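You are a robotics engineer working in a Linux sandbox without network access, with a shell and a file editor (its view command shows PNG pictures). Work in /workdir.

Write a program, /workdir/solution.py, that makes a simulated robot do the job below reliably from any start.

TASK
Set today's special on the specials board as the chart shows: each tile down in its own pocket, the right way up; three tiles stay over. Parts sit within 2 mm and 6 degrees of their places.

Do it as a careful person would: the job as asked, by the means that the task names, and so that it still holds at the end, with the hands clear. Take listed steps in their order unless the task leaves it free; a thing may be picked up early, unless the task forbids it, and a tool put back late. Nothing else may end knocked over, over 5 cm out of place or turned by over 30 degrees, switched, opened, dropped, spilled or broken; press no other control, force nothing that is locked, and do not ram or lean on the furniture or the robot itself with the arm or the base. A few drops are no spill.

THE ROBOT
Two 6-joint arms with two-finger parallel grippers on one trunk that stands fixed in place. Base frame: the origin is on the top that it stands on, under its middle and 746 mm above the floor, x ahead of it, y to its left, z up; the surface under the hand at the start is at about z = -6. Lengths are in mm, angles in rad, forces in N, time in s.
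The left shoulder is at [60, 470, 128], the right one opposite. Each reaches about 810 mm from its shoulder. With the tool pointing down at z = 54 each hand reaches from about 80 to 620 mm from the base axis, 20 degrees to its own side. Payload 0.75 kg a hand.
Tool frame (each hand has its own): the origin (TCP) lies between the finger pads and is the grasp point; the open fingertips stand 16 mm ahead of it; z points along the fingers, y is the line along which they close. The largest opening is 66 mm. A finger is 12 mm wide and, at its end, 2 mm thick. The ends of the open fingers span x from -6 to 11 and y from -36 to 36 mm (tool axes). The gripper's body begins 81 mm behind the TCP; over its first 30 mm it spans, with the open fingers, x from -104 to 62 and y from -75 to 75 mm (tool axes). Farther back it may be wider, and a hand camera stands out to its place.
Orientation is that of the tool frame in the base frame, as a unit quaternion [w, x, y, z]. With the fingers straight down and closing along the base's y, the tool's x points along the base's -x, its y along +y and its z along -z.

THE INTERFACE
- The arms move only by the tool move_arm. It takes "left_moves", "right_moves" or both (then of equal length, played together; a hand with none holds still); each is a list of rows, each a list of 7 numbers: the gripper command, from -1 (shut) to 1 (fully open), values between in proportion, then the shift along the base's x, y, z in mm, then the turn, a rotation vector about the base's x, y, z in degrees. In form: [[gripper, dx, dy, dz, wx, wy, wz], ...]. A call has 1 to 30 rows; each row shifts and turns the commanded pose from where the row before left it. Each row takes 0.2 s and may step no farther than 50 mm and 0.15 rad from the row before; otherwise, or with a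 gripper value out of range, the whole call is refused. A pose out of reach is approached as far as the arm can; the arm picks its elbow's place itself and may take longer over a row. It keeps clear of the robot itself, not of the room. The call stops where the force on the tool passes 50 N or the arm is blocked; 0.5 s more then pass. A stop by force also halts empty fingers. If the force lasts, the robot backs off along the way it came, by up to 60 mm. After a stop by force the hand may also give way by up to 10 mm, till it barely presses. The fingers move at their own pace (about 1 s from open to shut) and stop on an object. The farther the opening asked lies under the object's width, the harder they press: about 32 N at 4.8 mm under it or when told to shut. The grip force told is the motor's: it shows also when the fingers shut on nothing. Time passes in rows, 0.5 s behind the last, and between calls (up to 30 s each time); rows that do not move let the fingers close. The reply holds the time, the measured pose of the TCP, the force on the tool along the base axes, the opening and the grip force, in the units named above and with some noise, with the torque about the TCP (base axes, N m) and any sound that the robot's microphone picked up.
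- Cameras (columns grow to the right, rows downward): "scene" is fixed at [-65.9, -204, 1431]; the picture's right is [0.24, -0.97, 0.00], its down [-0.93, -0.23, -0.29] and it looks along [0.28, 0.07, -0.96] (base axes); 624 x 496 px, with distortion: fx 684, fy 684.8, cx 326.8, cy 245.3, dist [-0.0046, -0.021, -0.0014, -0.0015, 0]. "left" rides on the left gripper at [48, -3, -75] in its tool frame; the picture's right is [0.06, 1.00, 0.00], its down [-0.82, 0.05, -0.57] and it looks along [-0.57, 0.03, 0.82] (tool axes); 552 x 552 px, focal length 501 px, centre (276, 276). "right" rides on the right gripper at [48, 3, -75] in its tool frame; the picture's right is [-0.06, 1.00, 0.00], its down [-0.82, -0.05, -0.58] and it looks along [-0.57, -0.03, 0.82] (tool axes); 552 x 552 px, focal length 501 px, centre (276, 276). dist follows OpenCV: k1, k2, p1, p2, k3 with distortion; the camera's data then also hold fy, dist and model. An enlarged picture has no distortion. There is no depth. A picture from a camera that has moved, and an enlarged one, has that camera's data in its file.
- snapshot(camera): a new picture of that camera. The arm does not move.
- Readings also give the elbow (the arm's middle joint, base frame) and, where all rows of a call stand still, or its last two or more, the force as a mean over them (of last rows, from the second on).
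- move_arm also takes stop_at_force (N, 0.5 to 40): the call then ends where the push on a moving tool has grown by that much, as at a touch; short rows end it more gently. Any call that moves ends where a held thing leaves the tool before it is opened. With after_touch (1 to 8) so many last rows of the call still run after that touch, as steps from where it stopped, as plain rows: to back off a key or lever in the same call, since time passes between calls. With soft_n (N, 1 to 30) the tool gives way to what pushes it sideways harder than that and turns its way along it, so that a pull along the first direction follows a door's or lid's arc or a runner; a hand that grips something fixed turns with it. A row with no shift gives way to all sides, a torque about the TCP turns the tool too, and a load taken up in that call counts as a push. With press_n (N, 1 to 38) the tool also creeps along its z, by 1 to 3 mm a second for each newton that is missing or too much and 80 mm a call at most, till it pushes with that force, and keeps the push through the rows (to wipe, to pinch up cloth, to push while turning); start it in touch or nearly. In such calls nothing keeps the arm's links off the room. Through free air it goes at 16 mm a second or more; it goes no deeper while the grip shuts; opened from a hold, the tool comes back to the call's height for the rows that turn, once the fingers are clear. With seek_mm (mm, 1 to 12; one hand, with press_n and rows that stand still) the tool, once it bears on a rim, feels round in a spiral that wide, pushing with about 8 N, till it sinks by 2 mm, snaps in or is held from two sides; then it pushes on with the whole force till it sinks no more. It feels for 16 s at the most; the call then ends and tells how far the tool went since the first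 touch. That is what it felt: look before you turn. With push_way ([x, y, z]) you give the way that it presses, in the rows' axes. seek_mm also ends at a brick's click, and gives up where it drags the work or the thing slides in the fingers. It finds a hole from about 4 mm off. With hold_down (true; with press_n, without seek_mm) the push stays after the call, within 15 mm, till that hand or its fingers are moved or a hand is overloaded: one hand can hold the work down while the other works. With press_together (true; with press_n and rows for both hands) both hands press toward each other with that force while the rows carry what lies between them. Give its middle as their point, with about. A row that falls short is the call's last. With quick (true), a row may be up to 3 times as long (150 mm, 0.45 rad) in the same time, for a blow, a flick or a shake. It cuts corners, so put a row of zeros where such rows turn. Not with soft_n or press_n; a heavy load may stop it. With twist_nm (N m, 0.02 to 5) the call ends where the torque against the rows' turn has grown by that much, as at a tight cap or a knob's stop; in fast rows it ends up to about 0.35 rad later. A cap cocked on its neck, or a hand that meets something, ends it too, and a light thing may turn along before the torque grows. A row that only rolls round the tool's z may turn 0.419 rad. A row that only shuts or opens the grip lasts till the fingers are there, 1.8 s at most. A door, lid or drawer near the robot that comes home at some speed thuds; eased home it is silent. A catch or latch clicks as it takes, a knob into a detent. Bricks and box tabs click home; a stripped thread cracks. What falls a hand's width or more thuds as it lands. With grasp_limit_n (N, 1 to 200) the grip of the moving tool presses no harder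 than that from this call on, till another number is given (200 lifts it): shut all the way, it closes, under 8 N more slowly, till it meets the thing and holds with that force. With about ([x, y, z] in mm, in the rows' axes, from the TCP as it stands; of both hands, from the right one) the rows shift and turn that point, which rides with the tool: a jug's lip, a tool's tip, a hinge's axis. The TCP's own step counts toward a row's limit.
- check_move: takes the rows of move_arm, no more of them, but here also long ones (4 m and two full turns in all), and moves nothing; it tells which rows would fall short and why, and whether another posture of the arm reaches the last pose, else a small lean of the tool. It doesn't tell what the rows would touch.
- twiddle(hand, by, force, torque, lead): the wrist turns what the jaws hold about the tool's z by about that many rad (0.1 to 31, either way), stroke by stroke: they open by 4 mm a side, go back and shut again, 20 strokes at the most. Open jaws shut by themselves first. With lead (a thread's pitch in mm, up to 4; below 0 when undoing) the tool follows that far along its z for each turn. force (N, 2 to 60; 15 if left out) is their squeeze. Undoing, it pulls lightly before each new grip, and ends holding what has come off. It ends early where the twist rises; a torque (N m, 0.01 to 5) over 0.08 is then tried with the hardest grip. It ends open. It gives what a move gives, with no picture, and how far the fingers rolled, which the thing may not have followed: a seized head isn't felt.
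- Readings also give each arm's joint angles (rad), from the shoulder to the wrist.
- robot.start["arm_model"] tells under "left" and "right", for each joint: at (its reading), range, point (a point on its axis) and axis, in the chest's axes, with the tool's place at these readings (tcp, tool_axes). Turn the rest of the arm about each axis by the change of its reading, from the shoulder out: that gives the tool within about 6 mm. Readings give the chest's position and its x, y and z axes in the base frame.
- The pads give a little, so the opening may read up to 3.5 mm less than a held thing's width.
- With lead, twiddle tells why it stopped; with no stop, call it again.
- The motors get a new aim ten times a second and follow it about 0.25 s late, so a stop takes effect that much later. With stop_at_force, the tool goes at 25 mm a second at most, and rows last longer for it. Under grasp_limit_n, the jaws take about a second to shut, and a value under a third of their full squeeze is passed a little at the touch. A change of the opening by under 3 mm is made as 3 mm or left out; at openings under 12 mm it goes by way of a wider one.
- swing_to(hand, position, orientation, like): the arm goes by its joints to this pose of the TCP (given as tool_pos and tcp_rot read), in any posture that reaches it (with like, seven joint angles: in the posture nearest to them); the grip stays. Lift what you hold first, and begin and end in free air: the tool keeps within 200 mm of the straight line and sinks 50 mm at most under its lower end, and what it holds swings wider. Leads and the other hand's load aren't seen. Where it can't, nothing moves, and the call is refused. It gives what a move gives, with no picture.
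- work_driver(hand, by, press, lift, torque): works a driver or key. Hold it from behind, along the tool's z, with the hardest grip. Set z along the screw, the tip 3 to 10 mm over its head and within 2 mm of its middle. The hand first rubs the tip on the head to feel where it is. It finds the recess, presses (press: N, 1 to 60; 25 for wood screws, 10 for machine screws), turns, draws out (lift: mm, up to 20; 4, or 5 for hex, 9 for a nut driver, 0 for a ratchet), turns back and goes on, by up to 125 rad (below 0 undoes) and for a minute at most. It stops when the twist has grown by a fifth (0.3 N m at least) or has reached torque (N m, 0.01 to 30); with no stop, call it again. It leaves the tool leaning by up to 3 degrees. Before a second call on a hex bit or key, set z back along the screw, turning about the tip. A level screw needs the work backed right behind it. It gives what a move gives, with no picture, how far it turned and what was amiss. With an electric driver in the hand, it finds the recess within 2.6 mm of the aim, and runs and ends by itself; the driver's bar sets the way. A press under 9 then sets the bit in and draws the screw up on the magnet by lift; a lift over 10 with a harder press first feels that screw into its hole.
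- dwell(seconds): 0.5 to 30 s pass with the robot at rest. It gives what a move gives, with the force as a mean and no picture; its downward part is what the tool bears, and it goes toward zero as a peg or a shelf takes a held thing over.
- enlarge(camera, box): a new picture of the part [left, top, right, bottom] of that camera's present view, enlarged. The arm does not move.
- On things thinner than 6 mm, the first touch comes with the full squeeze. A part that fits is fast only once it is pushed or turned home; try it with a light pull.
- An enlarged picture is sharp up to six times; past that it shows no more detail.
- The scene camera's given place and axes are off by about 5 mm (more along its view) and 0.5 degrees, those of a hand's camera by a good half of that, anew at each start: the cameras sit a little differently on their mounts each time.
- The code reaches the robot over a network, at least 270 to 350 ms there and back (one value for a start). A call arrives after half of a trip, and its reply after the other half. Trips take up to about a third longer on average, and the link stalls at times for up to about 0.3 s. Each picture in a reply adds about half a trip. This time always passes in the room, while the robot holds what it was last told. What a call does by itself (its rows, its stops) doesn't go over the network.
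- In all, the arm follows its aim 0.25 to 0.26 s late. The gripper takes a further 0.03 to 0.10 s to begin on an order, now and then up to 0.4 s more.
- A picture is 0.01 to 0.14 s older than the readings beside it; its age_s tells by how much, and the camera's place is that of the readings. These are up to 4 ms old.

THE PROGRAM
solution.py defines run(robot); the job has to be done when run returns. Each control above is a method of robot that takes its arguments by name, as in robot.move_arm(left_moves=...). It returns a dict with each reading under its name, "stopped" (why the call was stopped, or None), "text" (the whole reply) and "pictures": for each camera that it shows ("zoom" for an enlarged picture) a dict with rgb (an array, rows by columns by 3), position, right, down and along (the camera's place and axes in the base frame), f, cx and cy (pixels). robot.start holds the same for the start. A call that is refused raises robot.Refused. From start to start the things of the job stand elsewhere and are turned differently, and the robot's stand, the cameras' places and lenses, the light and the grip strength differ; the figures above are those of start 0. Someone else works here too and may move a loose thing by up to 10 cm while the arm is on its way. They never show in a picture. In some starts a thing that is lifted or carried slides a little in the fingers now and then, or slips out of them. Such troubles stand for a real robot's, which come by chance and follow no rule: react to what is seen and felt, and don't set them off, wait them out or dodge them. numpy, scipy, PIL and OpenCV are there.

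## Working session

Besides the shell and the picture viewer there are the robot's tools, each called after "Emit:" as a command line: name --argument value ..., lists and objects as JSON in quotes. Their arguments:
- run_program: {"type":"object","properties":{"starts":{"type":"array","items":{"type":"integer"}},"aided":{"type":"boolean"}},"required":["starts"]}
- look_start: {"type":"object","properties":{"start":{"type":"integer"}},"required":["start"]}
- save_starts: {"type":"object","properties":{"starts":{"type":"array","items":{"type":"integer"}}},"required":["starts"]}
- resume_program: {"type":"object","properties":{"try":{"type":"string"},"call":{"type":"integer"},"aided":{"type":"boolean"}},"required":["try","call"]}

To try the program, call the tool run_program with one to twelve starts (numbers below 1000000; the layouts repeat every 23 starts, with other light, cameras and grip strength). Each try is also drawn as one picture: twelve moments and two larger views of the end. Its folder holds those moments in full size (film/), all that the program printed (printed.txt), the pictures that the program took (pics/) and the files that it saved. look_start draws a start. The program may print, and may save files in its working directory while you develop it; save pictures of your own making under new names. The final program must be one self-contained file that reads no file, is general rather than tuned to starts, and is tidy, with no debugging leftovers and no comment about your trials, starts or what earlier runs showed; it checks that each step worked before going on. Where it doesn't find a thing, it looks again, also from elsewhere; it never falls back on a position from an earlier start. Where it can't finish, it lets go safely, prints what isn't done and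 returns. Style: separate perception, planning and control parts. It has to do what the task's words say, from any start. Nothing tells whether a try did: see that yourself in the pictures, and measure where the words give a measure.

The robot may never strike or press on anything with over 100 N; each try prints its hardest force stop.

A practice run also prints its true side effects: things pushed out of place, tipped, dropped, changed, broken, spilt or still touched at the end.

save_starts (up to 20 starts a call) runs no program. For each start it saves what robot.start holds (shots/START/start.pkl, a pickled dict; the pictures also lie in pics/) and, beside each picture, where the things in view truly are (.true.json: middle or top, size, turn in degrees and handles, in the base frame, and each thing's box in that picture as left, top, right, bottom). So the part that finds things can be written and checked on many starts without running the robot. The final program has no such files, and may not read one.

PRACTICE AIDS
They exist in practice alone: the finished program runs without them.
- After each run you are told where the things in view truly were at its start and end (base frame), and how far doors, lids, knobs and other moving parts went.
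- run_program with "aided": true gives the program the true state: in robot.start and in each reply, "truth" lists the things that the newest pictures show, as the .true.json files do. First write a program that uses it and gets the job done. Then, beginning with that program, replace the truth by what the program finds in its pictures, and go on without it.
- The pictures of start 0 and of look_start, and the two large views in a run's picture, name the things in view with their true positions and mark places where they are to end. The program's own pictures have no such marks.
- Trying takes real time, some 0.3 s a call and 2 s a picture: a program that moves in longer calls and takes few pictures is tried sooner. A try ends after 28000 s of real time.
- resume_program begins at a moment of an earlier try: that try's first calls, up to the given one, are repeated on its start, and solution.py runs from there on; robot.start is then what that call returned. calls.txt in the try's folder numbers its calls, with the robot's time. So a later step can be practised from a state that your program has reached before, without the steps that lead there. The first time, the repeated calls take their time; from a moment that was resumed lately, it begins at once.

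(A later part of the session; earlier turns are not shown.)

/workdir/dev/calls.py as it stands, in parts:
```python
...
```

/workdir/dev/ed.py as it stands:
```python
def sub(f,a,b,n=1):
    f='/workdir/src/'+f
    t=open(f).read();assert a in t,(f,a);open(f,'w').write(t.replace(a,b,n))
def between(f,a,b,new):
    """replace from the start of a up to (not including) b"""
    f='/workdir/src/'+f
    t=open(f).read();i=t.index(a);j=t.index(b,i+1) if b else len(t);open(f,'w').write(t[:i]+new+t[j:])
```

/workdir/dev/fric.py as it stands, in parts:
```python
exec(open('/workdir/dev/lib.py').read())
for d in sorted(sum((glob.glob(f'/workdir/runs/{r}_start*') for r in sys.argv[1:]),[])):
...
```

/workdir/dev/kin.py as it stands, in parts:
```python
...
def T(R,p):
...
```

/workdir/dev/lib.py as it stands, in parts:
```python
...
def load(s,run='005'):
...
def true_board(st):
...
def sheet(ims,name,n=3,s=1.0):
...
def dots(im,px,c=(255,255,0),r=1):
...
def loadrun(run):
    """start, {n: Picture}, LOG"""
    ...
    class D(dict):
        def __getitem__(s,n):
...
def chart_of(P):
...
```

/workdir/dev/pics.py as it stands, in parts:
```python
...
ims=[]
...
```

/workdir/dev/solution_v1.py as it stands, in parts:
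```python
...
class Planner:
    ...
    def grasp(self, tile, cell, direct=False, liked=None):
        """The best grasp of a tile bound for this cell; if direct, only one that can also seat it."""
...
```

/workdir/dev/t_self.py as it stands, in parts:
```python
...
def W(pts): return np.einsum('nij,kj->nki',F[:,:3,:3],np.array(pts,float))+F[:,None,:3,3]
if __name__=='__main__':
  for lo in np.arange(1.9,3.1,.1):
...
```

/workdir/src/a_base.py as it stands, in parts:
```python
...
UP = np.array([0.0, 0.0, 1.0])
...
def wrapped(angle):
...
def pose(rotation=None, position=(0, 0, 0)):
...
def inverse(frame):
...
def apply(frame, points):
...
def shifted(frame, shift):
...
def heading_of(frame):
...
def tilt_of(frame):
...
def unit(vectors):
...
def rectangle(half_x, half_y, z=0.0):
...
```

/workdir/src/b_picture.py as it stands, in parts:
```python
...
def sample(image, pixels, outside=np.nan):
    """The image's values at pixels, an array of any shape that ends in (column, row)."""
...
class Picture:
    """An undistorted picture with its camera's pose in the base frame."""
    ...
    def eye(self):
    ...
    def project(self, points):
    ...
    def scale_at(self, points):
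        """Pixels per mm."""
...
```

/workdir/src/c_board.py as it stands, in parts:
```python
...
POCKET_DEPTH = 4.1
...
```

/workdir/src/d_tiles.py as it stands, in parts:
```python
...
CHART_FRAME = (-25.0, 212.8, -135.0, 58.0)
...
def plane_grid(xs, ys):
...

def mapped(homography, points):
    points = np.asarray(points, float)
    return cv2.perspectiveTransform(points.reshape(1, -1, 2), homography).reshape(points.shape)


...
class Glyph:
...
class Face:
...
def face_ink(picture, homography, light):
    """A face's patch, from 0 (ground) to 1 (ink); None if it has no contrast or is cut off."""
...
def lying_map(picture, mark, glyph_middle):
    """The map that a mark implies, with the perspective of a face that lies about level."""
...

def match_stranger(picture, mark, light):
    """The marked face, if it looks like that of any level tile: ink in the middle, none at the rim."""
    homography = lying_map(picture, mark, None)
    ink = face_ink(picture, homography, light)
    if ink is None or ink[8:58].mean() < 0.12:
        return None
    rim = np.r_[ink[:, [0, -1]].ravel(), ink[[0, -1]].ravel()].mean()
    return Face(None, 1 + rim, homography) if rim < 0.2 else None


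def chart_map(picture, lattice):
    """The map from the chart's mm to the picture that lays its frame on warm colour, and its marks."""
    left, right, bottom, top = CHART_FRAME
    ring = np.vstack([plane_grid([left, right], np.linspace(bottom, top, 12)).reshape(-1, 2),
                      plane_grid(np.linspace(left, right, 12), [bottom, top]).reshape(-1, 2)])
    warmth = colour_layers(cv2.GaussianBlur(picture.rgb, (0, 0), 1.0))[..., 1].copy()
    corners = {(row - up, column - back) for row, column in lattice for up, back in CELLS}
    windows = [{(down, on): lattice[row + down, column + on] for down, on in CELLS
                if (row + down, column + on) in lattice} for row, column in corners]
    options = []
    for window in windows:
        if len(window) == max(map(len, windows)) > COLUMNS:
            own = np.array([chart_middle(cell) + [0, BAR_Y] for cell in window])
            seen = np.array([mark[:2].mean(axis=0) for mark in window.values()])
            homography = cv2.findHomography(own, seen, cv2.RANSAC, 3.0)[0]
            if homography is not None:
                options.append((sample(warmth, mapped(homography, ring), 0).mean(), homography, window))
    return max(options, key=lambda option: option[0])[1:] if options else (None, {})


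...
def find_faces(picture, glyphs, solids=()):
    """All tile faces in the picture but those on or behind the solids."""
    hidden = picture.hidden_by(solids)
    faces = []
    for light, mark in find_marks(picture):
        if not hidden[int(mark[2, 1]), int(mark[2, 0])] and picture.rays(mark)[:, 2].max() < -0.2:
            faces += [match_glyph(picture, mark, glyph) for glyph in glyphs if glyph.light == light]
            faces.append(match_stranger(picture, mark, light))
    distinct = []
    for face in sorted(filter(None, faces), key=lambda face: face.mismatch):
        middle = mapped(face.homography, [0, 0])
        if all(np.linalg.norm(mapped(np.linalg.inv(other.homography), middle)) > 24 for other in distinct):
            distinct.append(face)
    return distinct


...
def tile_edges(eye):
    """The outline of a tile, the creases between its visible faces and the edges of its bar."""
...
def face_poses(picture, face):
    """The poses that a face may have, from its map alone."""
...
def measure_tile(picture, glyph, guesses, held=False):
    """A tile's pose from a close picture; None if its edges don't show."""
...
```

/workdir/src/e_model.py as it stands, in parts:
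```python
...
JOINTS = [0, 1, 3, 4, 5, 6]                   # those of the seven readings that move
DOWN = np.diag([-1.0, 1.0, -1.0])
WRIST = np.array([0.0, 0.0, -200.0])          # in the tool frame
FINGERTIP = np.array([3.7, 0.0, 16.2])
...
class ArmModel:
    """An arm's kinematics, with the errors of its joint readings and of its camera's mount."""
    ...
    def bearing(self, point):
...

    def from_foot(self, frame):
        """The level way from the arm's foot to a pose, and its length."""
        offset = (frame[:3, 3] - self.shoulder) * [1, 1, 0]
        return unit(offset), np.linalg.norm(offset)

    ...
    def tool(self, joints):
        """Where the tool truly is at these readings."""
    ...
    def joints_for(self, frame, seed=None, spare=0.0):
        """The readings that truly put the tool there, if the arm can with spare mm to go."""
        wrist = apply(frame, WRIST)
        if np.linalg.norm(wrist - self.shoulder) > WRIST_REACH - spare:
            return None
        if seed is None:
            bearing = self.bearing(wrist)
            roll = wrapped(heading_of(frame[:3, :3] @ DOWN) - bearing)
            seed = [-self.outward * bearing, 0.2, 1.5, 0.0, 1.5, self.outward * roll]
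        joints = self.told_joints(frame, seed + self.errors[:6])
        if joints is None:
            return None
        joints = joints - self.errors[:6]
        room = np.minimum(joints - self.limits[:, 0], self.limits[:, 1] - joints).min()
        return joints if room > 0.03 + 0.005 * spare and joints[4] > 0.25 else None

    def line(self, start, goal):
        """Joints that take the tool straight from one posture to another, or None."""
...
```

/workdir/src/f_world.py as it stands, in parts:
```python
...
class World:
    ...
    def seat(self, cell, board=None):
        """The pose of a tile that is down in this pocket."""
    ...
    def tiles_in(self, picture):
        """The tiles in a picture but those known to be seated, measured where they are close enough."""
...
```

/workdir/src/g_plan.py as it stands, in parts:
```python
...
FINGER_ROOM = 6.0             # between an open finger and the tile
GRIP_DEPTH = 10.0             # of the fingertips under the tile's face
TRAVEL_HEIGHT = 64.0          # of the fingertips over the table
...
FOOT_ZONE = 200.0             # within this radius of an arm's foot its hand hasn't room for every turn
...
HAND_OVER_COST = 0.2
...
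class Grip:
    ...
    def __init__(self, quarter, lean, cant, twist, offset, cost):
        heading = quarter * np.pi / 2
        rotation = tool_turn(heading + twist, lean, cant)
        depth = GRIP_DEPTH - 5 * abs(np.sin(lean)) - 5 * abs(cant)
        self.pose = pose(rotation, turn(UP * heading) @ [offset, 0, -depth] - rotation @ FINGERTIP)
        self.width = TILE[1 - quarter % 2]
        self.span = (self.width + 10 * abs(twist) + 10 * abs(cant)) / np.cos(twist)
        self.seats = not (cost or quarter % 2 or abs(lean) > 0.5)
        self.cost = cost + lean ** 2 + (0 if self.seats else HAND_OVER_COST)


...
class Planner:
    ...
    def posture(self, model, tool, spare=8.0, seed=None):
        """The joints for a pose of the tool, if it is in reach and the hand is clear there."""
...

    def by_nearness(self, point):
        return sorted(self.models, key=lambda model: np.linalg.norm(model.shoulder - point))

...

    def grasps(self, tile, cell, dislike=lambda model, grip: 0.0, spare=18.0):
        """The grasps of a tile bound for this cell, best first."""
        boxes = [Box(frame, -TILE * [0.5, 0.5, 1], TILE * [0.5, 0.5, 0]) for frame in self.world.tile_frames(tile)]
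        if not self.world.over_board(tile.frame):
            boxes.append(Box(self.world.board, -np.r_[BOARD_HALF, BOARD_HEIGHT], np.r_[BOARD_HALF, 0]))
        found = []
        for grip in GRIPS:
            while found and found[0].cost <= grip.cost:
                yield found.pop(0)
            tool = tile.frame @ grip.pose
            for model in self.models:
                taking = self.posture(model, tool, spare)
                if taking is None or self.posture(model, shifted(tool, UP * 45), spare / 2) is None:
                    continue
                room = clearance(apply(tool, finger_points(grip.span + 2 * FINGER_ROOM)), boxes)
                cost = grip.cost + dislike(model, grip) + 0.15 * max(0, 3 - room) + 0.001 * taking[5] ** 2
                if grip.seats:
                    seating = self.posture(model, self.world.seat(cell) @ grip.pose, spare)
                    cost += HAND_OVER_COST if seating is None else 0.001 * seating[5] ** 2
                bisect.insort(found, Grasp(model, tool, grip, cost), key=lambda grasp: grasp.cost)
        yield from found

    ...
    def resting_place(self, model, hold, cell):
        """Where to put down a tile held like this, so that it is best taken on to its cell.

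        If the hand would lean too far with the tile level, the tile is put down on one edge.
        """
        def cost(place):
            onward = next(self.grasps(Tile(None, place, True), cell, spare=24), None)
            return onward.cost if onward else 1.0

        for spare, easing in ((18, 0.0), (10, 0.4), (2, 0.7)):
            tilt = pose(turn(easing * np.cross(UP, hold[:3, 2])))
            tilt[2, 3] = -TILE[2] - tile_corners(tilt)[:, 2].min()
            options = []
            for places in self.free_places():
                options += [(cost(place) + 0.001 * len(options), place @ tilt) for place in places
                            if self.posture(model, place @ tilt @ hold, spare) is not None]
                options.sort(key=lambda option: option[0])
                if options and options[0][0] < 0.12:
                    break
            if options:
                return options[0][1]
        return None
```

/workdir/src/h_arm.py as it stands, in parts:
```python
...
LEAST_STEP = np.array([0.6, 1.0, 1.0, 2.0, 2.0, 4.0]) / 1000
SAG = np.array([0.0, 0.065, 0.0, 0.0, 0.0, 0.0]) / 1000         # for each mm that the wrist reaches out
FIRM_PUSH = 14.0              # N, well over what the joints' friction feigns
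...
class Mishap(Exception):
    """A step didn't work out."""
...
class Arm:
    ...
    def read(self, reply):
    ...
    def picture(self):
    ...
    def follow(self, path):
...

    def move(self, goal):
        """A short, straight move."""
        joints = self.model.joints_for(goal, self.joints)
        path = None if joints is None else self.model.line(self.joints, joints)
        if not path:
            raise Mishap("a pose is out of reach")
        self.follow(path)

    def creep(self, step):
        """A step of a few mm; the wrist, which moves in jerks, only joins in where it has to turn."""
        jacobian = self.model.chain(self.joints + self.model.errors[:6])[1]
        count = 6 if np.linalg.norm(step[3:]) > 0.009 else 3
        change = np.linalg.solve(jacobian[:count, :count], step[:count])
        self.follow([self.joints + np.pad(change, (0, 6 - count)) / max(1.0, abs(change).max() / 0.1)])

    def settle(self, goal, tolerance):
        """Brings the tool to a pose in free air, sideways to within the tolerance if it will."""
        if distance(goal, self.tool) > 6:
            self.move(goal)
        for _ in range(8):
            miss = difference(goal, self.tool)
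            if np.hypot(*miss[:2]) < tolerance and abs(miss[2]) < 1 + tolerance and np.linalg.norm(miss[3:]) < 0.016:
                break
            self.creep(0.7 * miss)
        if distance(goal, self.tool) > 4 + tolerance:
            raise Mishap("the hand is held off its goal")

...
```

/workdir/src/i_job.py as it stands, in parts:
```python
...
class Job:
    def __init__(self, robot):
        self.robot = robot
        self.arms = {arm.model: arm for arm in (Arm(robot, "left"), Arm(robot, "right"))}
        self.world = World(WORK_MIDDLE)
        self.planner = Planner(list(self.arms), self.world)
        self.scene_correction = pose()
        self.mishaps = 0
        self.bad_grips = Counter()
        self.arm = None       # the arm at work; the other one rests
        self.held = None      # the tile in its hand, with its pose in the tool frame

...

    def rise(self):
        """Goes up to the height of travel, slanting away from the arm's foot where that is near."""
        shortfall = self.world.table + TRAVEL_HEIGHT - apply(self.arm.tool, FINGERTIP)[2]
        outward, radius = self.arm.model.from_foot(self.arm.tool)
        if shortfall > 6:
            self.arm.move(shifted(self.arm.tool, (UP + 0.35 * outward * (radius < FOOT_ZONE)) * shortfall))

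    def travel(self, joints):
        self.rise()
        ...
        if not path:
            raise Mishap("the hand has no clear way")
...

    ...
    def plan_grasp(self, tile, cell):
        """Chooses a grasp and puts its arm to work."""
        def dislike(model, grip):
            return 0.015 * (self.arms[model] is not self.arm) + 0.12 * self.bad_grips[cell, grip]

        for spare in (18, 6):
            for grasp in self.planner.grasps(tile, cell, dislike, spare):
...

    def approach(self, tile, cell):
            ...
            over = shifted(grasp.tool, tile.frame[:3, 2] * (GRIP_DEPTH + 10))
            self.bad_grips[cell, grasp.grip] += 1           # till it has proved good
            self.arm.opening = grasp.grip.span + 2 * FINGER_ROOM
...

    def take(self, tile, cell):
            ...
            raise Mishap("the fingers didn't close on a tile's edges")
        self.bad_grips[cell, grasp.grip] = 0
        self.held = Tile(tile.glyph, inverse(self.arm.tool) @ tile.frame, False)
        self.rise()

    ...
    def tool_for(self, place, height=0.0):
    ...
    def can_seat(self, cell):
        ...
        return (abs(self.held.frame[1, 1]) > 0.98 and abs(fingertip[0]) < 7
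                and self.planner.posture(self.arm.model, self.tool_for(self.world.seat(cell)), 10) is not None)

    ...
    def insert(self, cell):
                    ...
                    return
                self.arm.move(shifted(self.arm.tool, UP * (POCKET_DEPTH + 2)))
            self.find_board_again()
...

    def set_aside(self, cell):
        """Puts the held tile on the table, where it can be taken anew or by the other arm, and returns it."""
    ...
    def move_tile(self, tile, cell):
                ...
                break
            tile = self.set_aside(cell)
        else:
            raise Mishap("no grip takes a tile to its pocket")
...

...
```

```bash
cd /workdir && awk '($1>=445 && $1<=461)' runs/018_start4611/trace.txt | cut -c1-180; python dev/calls.py 018_start4611 453 461;  awk '($1>=282 && $1<=287)' runs/018_start4611/trace.txt | cut -c1-180 | head -12; python dev/calls.py 018_start4611 281 286; python dev/pics.py 018_start4611 450-461 -c 3 -s 0.8
```

```text
 446  657.5    settle [3] [ 0.1  0.4 -0.  -0.1  0.1  0.3]
 447  658.6    settle [1] [-0.5 -0.5 -0.2 -0.3 -0.2  0.2]
 448  658.6     sight_held [1] [ 1.8 -0.1  3.8] [ 0.5 -1.  -0.1] gap 40.9
 448  658.6     fit_board -> Fit([386.1  62.5  19.3] h-94.0 t0.0 s0.00 n0)
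 448  658.6    sight_both [1] tile-seat [-0.7 -0.8  6.4 -0.  -0.3  0.2] seat-known [ 0.4 -0.5 -0.2 -0.  -0.  -0. ]
 454  665.6    settle [6] [ 0.2  0.6 -0.8  0.1 -0.2  0.4]
 456  667.8    lower [2] [0.2 0.2 0.8 0.5 0.3 0.4]
 457  667.8     sight_held [1] [ 1.8 -0.1  3.7] [ 0.4 -0.8  0. ] gap 40.7
 457  667.8     fit_board -> Fit([386.1  62.5  19.3] h-94.0 t0.0 s0.00 n0)
 457  667.8    sight_both [1] tile-seat [0.  0.3 0.  0.5 0.4 0.3] seat-known [ 0.4 -0.5 -0.2 -0.  -0.  -0. ]
 457  667.8   let_go
 458  671.0    set_opening [1] 54.0 gap 53.5
 458  671.0   check_seat (1,0)
 458  671.0    look [372.89 164.1   32.36] 150.0 (left,left,right) R
 461  673.3    look -> P
 461  673.3    note -> (<O! [378.5 163.7  32.3] h-95.1 t0.7>)
 461  673.3    fit_board -> Fit([390.1  62.   19.3] h-95.1 t0.1 s1.00 n30)
 461  673.3    is_seated [0] True O [-0.7  0.2  0.2  0.7  0.1  0. ]
 461  673.3   check_seat -> True
 461  673.3  move_tile <8 [ 556.8 -240.2   23.3] h-92.1 t0.0> (2,2)
 461  673.3   take <8 [ 556.8 -240.2   23.3] h-92.1 t0.0> (2,2)
453 l 1 [-2.1 -3.9 10.7 -0.9 -1.  -0.6] pos [369.  174.4  42. ] F [ 7.6 -6.4 -1.7] q [0.745, 0.393, 1.667, 0.044, 1.119, 2.285] gap 40.7
454 l 1 [ 1.9 -2.3 -8.   0.5  0.5 -0.1] pos [369.3 174.1  40.1] F [-5.9  4.9  0.6] q [0.745, 0.398, 1.667, 0.044, 1.115, 2.285] gap 40.7
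455 l 1 [-0.1 -0.4 -3.4  0.3  0.3 -0. ] pos [369.8 173.7  36.6] F [-5.7  6.1  0.5] q [0.745, 0.408, 1.662, 0.044, 1.115, 2.285] gap 40.7
456 l 1 [-0.5 -0.1 -2.   0.2  0.2 -0.1] pos [369.3 173.7  34.9] F [-6.3  6.9  2. ] q [0.745, 0.414, 1.66, 0.044, 1.117, 2.285] gap 40.7
457 snapshot 
458 l 3 [0. 0. 0. 0. 0. 0.] pos [368.7 172.3  34.9] F [ 2.1 -3.1  3. ] q [0.749, 0.414, 1.66, 0.047, 1.115, 2.285] gap 53.5
459 l 2 [-0.1 -0.2 54.6 -1.  -1.  -0.2] pos [368.9 172.8  79.9] F [ 0.9  0.2 -4.9] q [0.75, 0.349, 1.597, 0.038, 1.239, 2.286] gap 53.8
460 l 1 [  0.5 -21.9   2.8   0.7   1.4   0.2] pos [369.4 151.5  92. ] F [-5.5  6.3 -1.2] q [0.78, 0.384, 1.499, 0.045, 1.306, 2.316] gap 53.8
461 snapshot 
 282  432.1    lower [3] [-0.4  0.7 -0.   0.7  0.4 -0.2]
 283  432.1     sight_held [1] [ 2.7 -0.1  3.6] [ 0.5 -4.   0. ] gap 40.7
 283  432.1     fit_board -> Fit([385.2  63.7  19.4] h-94.1 t0.1 s0.97 n72)
 283  432.1    sight_both [1] tile-seat [-0.6  0.6 -0.8  0.9  0.6 -0.2] seat-known [ 0.7  0.1 -0.2  0.  -0.1  0.2]
 283  432.1   let_go
 284  434.9    set_opening [1] 54.0 gap 52.9
 284  434.9   check_seat (2,4)
 284  434.9    look [298.42   9.69  32.36] 150.0 (left,left,right) R
 287  437.4    look -> P
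 287  437.4    note -> (<0! [299.    8.9  32.5] h-94.4 t1.8>)
 287  437.4    fit_board -> Fit([385.6  62.8  19.6] h-94.0 t0.1 s0.98 n195)
 287  437.4    is_seated [0] True 0 [-0.7  0.1  0.  -1.  -1.3 -0.4]
281 l 1 [-0.5  0.5 -3.4  0.3  0.2 -0. ] pos [300.5  20.3  38.4] F [-2.2  4.2  2.2] q [1.052, 0.625, 1.279, 0.075, 1.225, 2.574] gap 40.7
282 l 1 [-3.3  4.4 -7.2  1.1  0.6 -0.1] pos [298.1  22.5  33.6] F [ 1.6 -1.9  3.9] q [1.054, 0.634, 1.283, 0.075, 1.232, 2.574] gap 40.7
283 snapshot 
284 l 3 [0. 0. 0. 0. 0. 0.] pos [293.3  21.8  34. ] F [-2.   2.5  7.9] q [1.059, 0.632, 1.285, 0.084, 1.237, 2.574] gap 52.9
285 l 2 [ 1.7 -3.2 60.6 -1.9 -1.  -0.2] pos [293.4  22.4  75. ] F [-1.1 -0.9 -4.2] q [1.061, 0.581, 1.232, 0.077, 1.335, 2.574] gap 53.8
286 l 2 [  6.3 -21.7   6.9   1.4   1.2   0.6] pos [303.9   2.6  95.2] F [-5.9 11.6 -1.4] q [1.061, 0.66, 1.025, 0.077, 1.466, 2.599] gap 53.8
```

View /workdir/view/a.png

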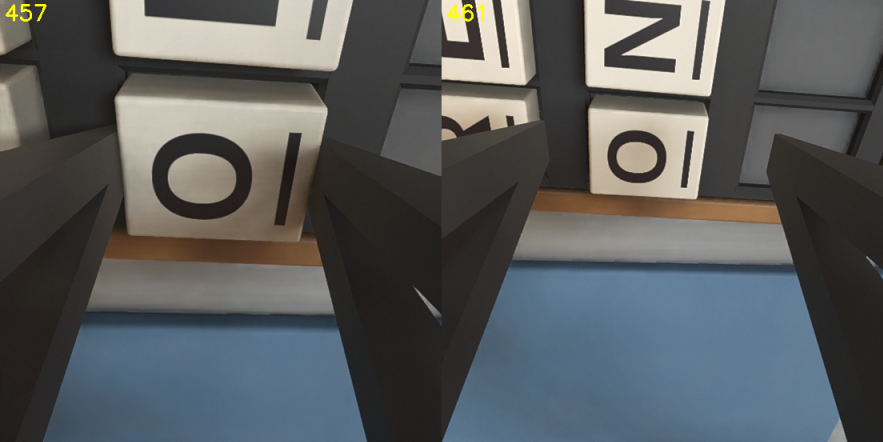

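```bash
cd /workdir && cat > /tmp/dp.py <<'E'
import glob,re,numpy as np
from scipy.spatial.transform import Rotation as R
np.set_printoptions(suppress=True,precision=1,linewidth=200)
al=[]
for d in sorted(glob.glob('/workdir/runs/01[78]_start*')):
    first=False;D={'left':[],'right':[]}
    for l in open(d+'/trace.txt'):
        w=l.split()
        if len(w)<3: continue
        if w[2]=='plan_grasp':side=w[4][2:];first=True
        if w[2]=='lower' and first: lo=np.array(re.findall(r'-?\d+\.\d*',l.split(']',1)[1]),float)
        if w[2]=='sight_held' and first:
            first=False
            v=np.array(re.findall(r'-?\d+\.\d*',l.split(']',1)[1]),float)[:6]
            M=R.from_rotvec(np.radians(v[3:])).as_matrix();dep=(M.T@([3.7,0,16.2]-v[:3]))[2]
            plan=10-5*abs(M[0,2])
            D[side].append((dep-plan,-lo[2]));al.append((dep,dep-plan,-lo[2]))
    print(d[-13:],*[f"{s} {np.mean(x,0)} sd {np.std(x,0)}" for s,x in D.items() if x])
print(np.percentile(al,[0,2,16,50,84,98,100],axis=0).T)
E
python /tmp/dp.py; cat > dev/strangers.py <<'E'
exec(open('/workdir/dev/lib.py').read())
ims=[];tot=Counter()
for run in sys.argv[1:]:
    st,P,LOG=loadrun(run);ch,nm=chart_of(P);tb=true_board(st);w=World(tb);w.chart=ch
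    spares={tuple(t['centre']) for e in LOG for t in e['reply'].get('truth') or [] if 'spare' in t['name']}
    for n in list(P)[20::2]:
        p=P[n];T=[t['centre'] for t in LOG[n-1]['reply']['truth'] if t['name'].endswith('tile')]+list(spares)
        for t in w.tiles_in(p):
            if t.glyph is None:
                d=min(np.linalg.norm(t.frame[:2,3]-c[:2]) for c in T)
                tot[d<16]+=1
                if d>=16:
                    im=p.rgb.copy();cv2.polylines(im,[p.project(apply(t.frame,rectangle(17,21))).astype(np.int32)],True,(255,255,0),2)
                    cv2.putText(im,f'{run[-4:]} {n}',(5,30),0,1,(255,255,0),2);ims.append(cv2.resize(im,(276,276)))
print(tot)
if ims: sheet(ims[:20],'a.png',5)
E
python dev/strangers.py 018_start4611 018_start4612 018_start4622
```

```text
017_start2308 left [-0.1  0.2] sd [0.8 1. ] right [1.2 0.7] sd [1.4 1.2]
017_start2309 left [0.9 0.4] sd [1.2 1.1] right [1.2 0.3] sd [0.9 1.1]
017_start2310 left [ 0. -0.] sd [1.4 0.5]
017_start2315 left [0.8 0.9] sd [1.2 0.9] right [0.3 0.1] sd [0.8 0.6]
017_start2318 left [ 0.2 -0.2] sd [1. 1.] right [1.3 0.7] sd [1.3 1. ]
018_start2310 left [1.  0.4] sd [0.9 0.6] right [ 0.7 -0.1] sd [1.8 1.5]
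018_start4608 left [0.7 0.2] sd [0.9 0.4] right [1.1 0.8] sd [1.3 1.1]
018_start4611 left [0.9 0.6] sd [1.4 1.1] right [0.5 0.3] sd [1.2 0.8]
018_start4612 left [0.9 0.8] sd [1.  0.9] right [0.8 0.4] sd [1. 1.]
018_start4613 left [0.6 0.2] sd [1.3 0.8] right [-0.4 -0.2] sd [1.9 0.9]
018_start4614 left [1.  0.7] sd [1.3 0.8] right [0.6 0.3] sd [1. 1.]
018_start4616 left [0.8 0.7] sd [1.  0.9] right [0.8 0.3] sd [0.8 0.8]
018_start4617 left [-0.2 -0.2] sd [1.2 1.3] right [0.3 0.1] sd [1.5 1. ]
018_start4619 left [0.4 0.3] sd [1.  0.8] right [0.5 0.4] sd [1. 1.]
018_start4620 left [1.4 0.9] sd [1.1 0.6] right [0.9 0.7] sd [1.5 1. ]
018_start4621 left [0.6 0.2] sd [0.5 0.3] right [0.7 0.2] sd [1.5 1. ]
018_start4622 left [ 0.5 -0. ] sd [1.2 0.9] right [1.7 1.2] sd [1.3 1.4]
[[ 4.6  7.5  9.1 10.3 11.7 13.2 14.1]
 [-4.6 -1.9 -0.5  0.7  2.   3.4  4.1]
 [-3.6 -1.  -0.7  0.2  1.6  2.6  2.8]]
Counter({np.False_: 56, np.True_: 23})
```

View /workdir/view/a.png

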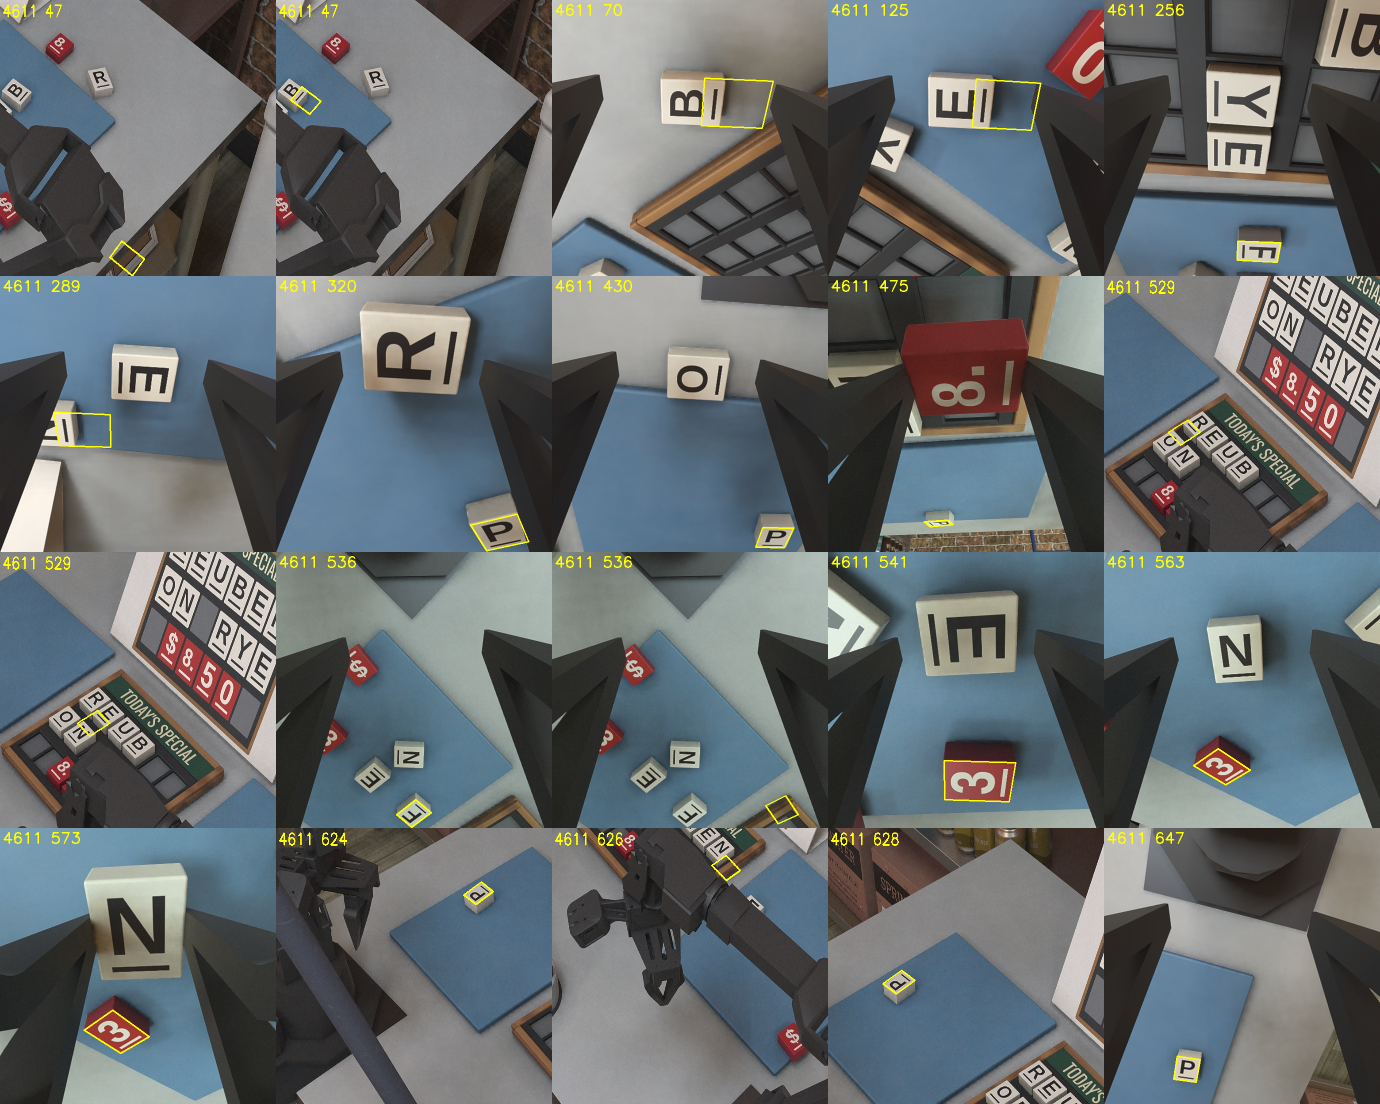

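```bash
cd /workdir && cat > /tmp/r.py <<'E'
exec(open('/workdir/dev/lib.py').read())
st,P,LOG=loadrun('018_start4608')
m=ArmModel(st,'left');print(m.limits)
for q in (0.196,.3,.35,.4,.45,.5,.58,.7,.8,.9,1.0):
    print(q,np.linalg.norm(apply(m.tool(np.array([1,.9,q,0,1.2,0])),WRIST)-m.shoulder))
E
python /tmp/r.py; for s in 4608; do awk '($1>=352 && $1<=368)' runs/018_start$s/trace.txt | grep "plan_grasp\|sight_held" | cut -c1-180; done
```

```text
[[-3.05  3.05]
 [-1.82  1.22]
 [ 0.03  3.11]
 [-3.05  3.05]
 [-1.83  2.2 ]
 [-3.05  3.05]]
0.196 605.6716052956789
0.3 604.8587838398571
0.35 603.8857153635778
0.4 602.53527774787
0.45 600.8083152404388
0.5 598.705907483079
0.58 594.5644972042629
0.7 586.5716138488307
0.8 578.297030259903
0.9 568.5771865362062
1.0 557.4363866993773
 353  501.0    plan_grasp -> G(left [383.9 245.3  34.2] h-0.9 t26.7 w42c0.18)
 362  511.5   sight_held [1] [7.4 0.7 8.8] [  0.2 -19.   -0.1] gap 40.7
 364  517.1     sight_held [1] [7.5 0.8 8.6] [  0.6 -18.4  -0.1] gap 40.7
```

```bash
cd /workdir && cat > /tmp/e2.py <<'E'
exec(open('/workdir/dev/ed.py').read())
between('d_tiles.py','def match_stranger','def chart_map','''def match_stranger(picture, mark, light):
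    """The marked face, if it looks like that of any level tile: ink in the middle, and an even rim."""
    homography = lying_map(picture, mark, None)
    ink = face_ink(picture, homography, light)
    if ink is None or ink[8:58].mean() < 0.12:
        return None
    rim = sample(picture.rgb, mapped(homography, outline(-14, 14, -18, 17)))
    darker, lighter = np.percentile(rim + 12, [10, 90], axis=0)
    unevenness = (lighter / darker).max()
    return Face(None, unevenness, homography) if unevenness < 1.3 else None


''')
sub('d_tiles.py','''def mapped(''','''def outline(left, right, bottom, top):
    """Points along the sides of a rectangle."""
    return np.vstack([plane_grid([left, right], np.linspace(bottom, top, 12)).reshape(-1, 2),
                      plane_grid(np.linspace(left, right, 12), [bottom, top]).reshape(-1, 2)])


def mapped(''')
between('d_tiles.py','    left, right, bottom, top = CHART_FRAME','    warmth =','    ring = outline(*CHART_FRAME)\n')
sub('g_plan.py','GRIP_DEPTH = 10.0 ','GRIP_DEPTH = 9.0  ')
sub('g_plan.py','not (cost or quarter % 2 or abs(lean) > 0.5)','not (cost or quarter % 2)')
sub('g_plan.py','dislike=lambda model, grip: 0.0','dislike=lambda model, grip, direct: 0.0')
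between('g_plan.py','''                cost = grip.cost + dislike''','''                bisect.insort''','''                direct = grip.seats and self.reaches(model, self.world.seat(cell) @ grip.pose, spare)
                cost = (grip.cost + dislike(model, grip, direct) + 0.15 * max(0, 3 - room)
                        + HAND_OVER_COST * (grip.seats and not direct))
''')
between('g_plan.py','''                taking = self.posture''','''                    continue''','''                if not self.reaches(model, tool, spare):
''')
sub('g_plan.py','''    def by_nearness(''','''    def reaches(self, model, tool, spare):
        """Whether the hand can come down to a pose and rise from it."""
        return all(self.posture(model, shifted(tool, UP * height), spare * share) is not None
                   for height, share in ((0, 1.0), (50, 0.3)))

    def by_nearness(''')
sub('g_plan.py','if self.posture(model, place @ tilt @ hold, spare) is not None]','if self.reaches(model, place @ tilt @ hold, spare)]')
between('h_arm.py','    def move(self','    def creep(self','''    def way_to(self, goal):
        """Joints for a short, straight move, or None."""
        joints = self.model.joints_for(goal, self.joints)
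        return None if joints is None else self.model.line(self.joints, joints)

    def lift(self, height):
        """Goes up, slanting away from the arm's foot where that is near; at full stretch, by the shoulder."""
        outward, radius = self.model.from_foot(self.tool)
        goal = shifted(self.tool, (UP + 0.35 * outward * (radius < FOOT_ZONE)) * height)
        self.follow(self.way_to(goal) or [self.joints - SHOULDER * height / radius])

''')
sub('h_arm.py','SAG = np.array([0.0, 0.065, 0.0, 0.0, 0.0, 0.0]) / 1000         #','SHOULDER = np.eye(len(JOINTS))[1]\nSAG = SHOULDER * 0.065 / 1000                                   #')
sub('h_arm.py','''            self.move(goal)
''','''            path = self.way_to(goal)
            if not path:
                raise Mishap("a pose is out of reach")
            self.follow(path)
''')
between('i_job.py','    def rise(self','    def travel(self','''    def rise(self):
        shortfall = self.world.table + TRAVEL_HEIGHT - apply(self.arm.tool, FINGERTIP)[2]
        if shortfall > 6:
            self.arm.lift(shortfall)

''')
sub('i_job.py','self.arm.move(shifted(self.arm.tool, UP * (POCKET_DEPTH + 2)))','self.arm.lift(POCKET_DEPTH + 2)')
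sub('i_job.py','''self.planner.posture(self.arm.model, self.tool_for(self.world.seat(cell)), 10) is not None)''','''self.planner.reaches(self.arm.model, self.tool_for(self.world.seat(cell)), 8))''')
between('i_job.py','''        def dislike(model, grip)''','''        for spare in (18, 6)''','''        def dislike(model, grip, direct):
            return (0.015 * (self.arms[model] is not self.arm) + 0.12 * self.grips_tried[cell, model, grip]
                    + (0 if direct else 0.15 * self.hand_overs[cell]))

''')
sub('i_job.py','        self.bad_grips = Counter()\n','        self.grips_tried = Counter()\n        self.hand_overs = Counter()\n')
sub('i_job.py','self.bad_grips[cell, grasp.grip] += 1           # till it has proved good','self.grips_tried[cell, grasp.model, grasp.grip] += 1')
sub('i_job.py','        self.bad_grips[cell, grasp.grip] = 0\n','')
sub('i_job.py','''            tile = self.set_aside(cell)
''','''            self.hand_overs[cell] += 1
            tile = self.set_aside(cell)
''')
E
python /tmp/e2.py; grep -n "taking\|seating\[" src/g_plan.py; python dev/strangers.py 018_start4611 018_start4612 018_start4622
```

```text
Counter({np.False_: 20, np.True_: 8})
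```

View /workdir/view/a.png

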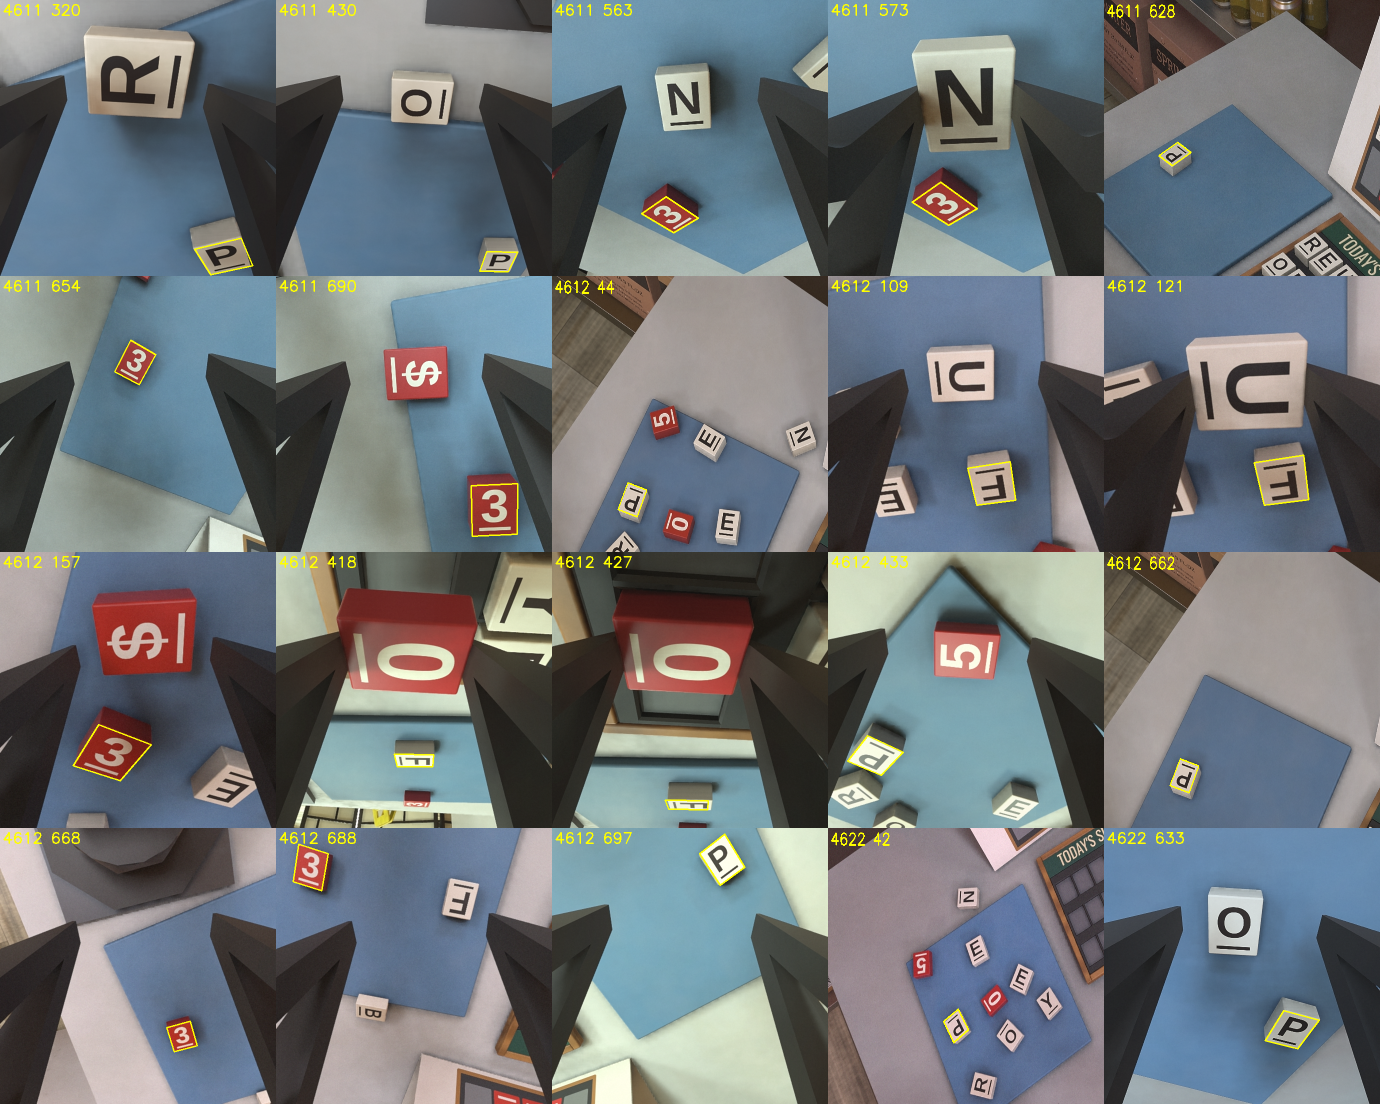

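```bash
cd /workdir && cat > /tmp/e3.py <<'E'
exec(open('/workdir/dev/ed.py').read())
between('d_tiles.py','    rim = sample(picture.rgb, mapped(homography, outline','def chart_map','''    strips = [plane_grid([-13], range(-6, 12)), plane_grid([13], range(-6, 12)),
              plane_grid(range(-9, 9), [-11.5])]
    colours = [np.median(sample(picture.rgb, mapped(homography, strip)), axis=(0, 1)) + 12 for strip in strips]
    unevenness = (np.max(colours, axis=0) / np.min(colours, axis=0)).max()
    return Face(None, unevenness, homography) if unevenness < 1.3 else None


''')
sub('d_tiles.py','ink in the middle, and an even rim','ink in the middle of an even ground')
between('d_tiles.py','def outline(','def mapped(','')
sub('d_tiles.py','    ring = outline(*CHART_FRAME)\n','''    left, right, bottom, top = CHART_FRAME
    ring = np.vstack([plane_grid([left, right], np.linspace(bottom, top, 12)).reshape(-1, 2),
                      plane_grid(np.linspace(left, right, 12), [bottom, top]).reshape(-1, 2)])
''')
sub('d_tiles.py','middle)) > 24 for other in distinct','middle)) > 30 for other in distinct')
sub('e_model.py','''            bearing = self.bearing(wrist)
            roll = wrapped(heading_of(frame[:3, :3] @ DOWN) - bearing)
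            seed = [-self.outward * bearing, 0.2, 1.5, 0.0, 1.5, self.outward * roll]
''','''            seed = [-self.outward * self.bearing(wrist), 0.2, 1.5, 0.0, 1.5, self.outward * self.roll(frame)]
''')
sub('e_model.py','''    def from_foot(''','''    def roll(self, tool):
        """About how far the wrist is rolled from its middle at this pose."""
        return wrapped(heading_of(tool[:3, :3] @ DOWN) - self.bearing(apply(tool, WRIST)))

    def from_foot(''')
between('g_plan.py','''                direct = grip.seats''','''                bisect.insort''','''                direct = grip.seats and self.reaches(model, seating, spare)
                rolls = model.roll(tool) ** 2 + direct * model.roll(seating) ** 2
                cost = (grip.cost + HAND_OVER_COST * (grip.seats and not direct)
                        + dislike(model, grip, direct) + 0.15 * max(0, 3 - room) + 0.001 * rolls)
''')
sub('g_plan.py','            tool = tile.frame @ grip.pose\n','            tool, seating = tile.frame @ grip.pose, self.world.seat(cell) @ grip.pose\n')
E
python /tmp/e3.py; python dev/strangers.py 018_start4611 018_start4612 018_start4622 &
cat > dev/mkset.py <<'E'
# builds /tmp/tileset.pkl: close pictures of tiles with their true tilt
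exec(open('/workdir/dev/lib.py').read())
import re
S=[]
for d in sorted(glob.glob('/workdir/runs/01[78]_start*')):
    run=d.split('/')[-1];st,P,LOG=loadrun(run);ch,nm=chart_of(P);G={v:k for k,v in nm.items()};k=0
    for l in open(d+'/trace.txt'):
        w=l.split()
        if len(w)<4: continue
        n=int(w[0])
        if w[2]=='move_tile':g=w[3][1]
        kind={'sight_held':'held','sight_tile':'loose','check_seat':'seat'}.get(w[2])
        if not kind or (kind=='seat' and w[3]!='->') or w[-1]=='None': continue
        k+=1
        if k%3: continue
        p=P[n];c=apply(p.tool,FINGERTIP) if kind=='held' else None
        if kind=='loose': c=np.array(re.findall(r'-?\d+\.\d*',l.split('[')[1]),float)[:3]
        if kind=='seat': c=p.eye+p.camera[:3,:3]@unit([0,-.15,1])*150
        T=[t for t in LOG[n-1]['reply']['truth'] if t['name'].endswith('tile')]
        if not T: continue
        t=min(T,key=lambda t:np.linalg.norm(t['centre'][:2]-c[:2]))
        if np.linalg.norm(t['centre'][:2]-c[:2])>18: continue
        e,f=dict.__getitem__(P,n)
        S.append(dict(run=run,n=n,kind=kind,g=g,glyph=(G[g].light,G[g].ink,G[g].middle),data=list(e['reply']['pictures'].values())[0],file=f,cam=e['cam'],near=c,truth=t))
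pickle.dump(S,open('/tmp/tileset.pkl','wb'));print(Counter(s['kind'] for s in S))
E
python dev/mkset.py; wait
cat > dev/evset.py <<'E'
exec(open('/workdir/dev/lib.py').read())
for x in sys.argv[1:]:
    if x.endswith('.py'): exec(open(x).read())
cv2.setNumThreads(1)
S=pickle.load(open('/tmp/tileset.pkl','rb'))
def pic(s):
    d=dict(s['data']);d['rgb']=cv2.imread(s['file'])[:,:,::-1];p=Picture(d);p.camera,p.fingers,p.tool=s['cam'];return p
def prep(s):
    p=pic(s);g=Glyph(*s['glyph'])
    F=[f for f in find_faces(p,[g]) if f.glyph and face_poses(p,f)]
    F=[f for f in F if np.linalg.norm(face_poses(p,f)[0][:2,3]-s['near'][:2])<22]
    return F[0].homography if F else None
def ev(s):
    if s['H'] is None: return None
    p=pic(s);g=Glyph(*s['glyph'])
    return measure_tile(p,g,face_poses(p,Face(g,0,s['H'])),s['kind']=='held')
from multiprocessing import Pool
if 'H' not in S[0]:
    for s,h in zip(S,Pool(2).map(prep,S)): s['H']=h
    pickle.dump(S,open('/tmp/tileset.pkl','wb'))
if __name__=='__main__' and 'lib' not in sys.argv:
    R=Pool(2).map(ev,S);bad=[]
    for kind in('held','loose','seat'):
      for light in (False,True):
        Z=[(s,r) for s,r in zip(S,R) if s['kind']==kind and s['glyph'][0]==light]
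        E=np.array([abs(np.degrees(tilt_of(r))-s['truth']['tilt']) for s,r in Z if r is not None])
        print(kind,'red' if light else 'wht',len(Z),'noface',sum(s['H'] is None for s,r in Z),'nofit',sum(r is None and s['H'] is not None for s,r in Z),np.percentile(E,[50,84,95,99,100]))
    bad=sorted([(abs(np.degrees(tilt_of(r))-s['truth']['tilt']),i) for i,(s,r) in enumerate(zip(S,R)) if r is not None])[::-1][:12]
    ims=[]
    for e,i in bad:
        s,r=S[i],R[i];p=pic(s);c=p.project(r[:3,3]);h=float(p.scale_at(r[:3,3]))*32;k=180/h
        M=np.array([[k,0,180-k*c[0]],[0,k,180-k*c[1]]]);im=cv2.warpAffine(p.rgb,M,(360,360),flags=cv2.INTER_CUBIC)
        dots(im,p.project(apply(r,[x[0] for x in tile_edges(apply(inverse(r),p.eye))]))*k+M[:,2],(0,255,0))
        cv2.putText(im,f"{i} {s['kind']} e{e:.1f} t{s['truth']['tilt']}",(3,18),0,.6,(255,255,0),2);ims.append(im)
    sheet(ims,'a.png',4)
E
time python dev/evset.py
```

```text
Counter({'held': 367, 'loose': 192, 'seat': 77})
Counter({np.False_: 33, np.True_: 17})
held wht 270 noface 9 nofit 0 [ 0.8   1.47  2.39  5.06 11.51]
held red 97 noface 0 nofit 0 [ 0.73  1.98  2.81 10.88 10.96]
loose wht 144 noface 0 nofit 0 [0.98 1.28 1.46 1.67 2.68]
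loose red 48 noface 0 nofit 0 [1.19 2.45 2.78 6.7  7.24]
seat wht 56 noface 0 nofit 0 [1.08 2.   2.53 2.86 2.91]
seat red 21 noface 2 nofit 0 [0.65 0.83 1.75 2.15 2.25]
real	1m4.368s
user	1m51.420s
sys	0m15.695s
```

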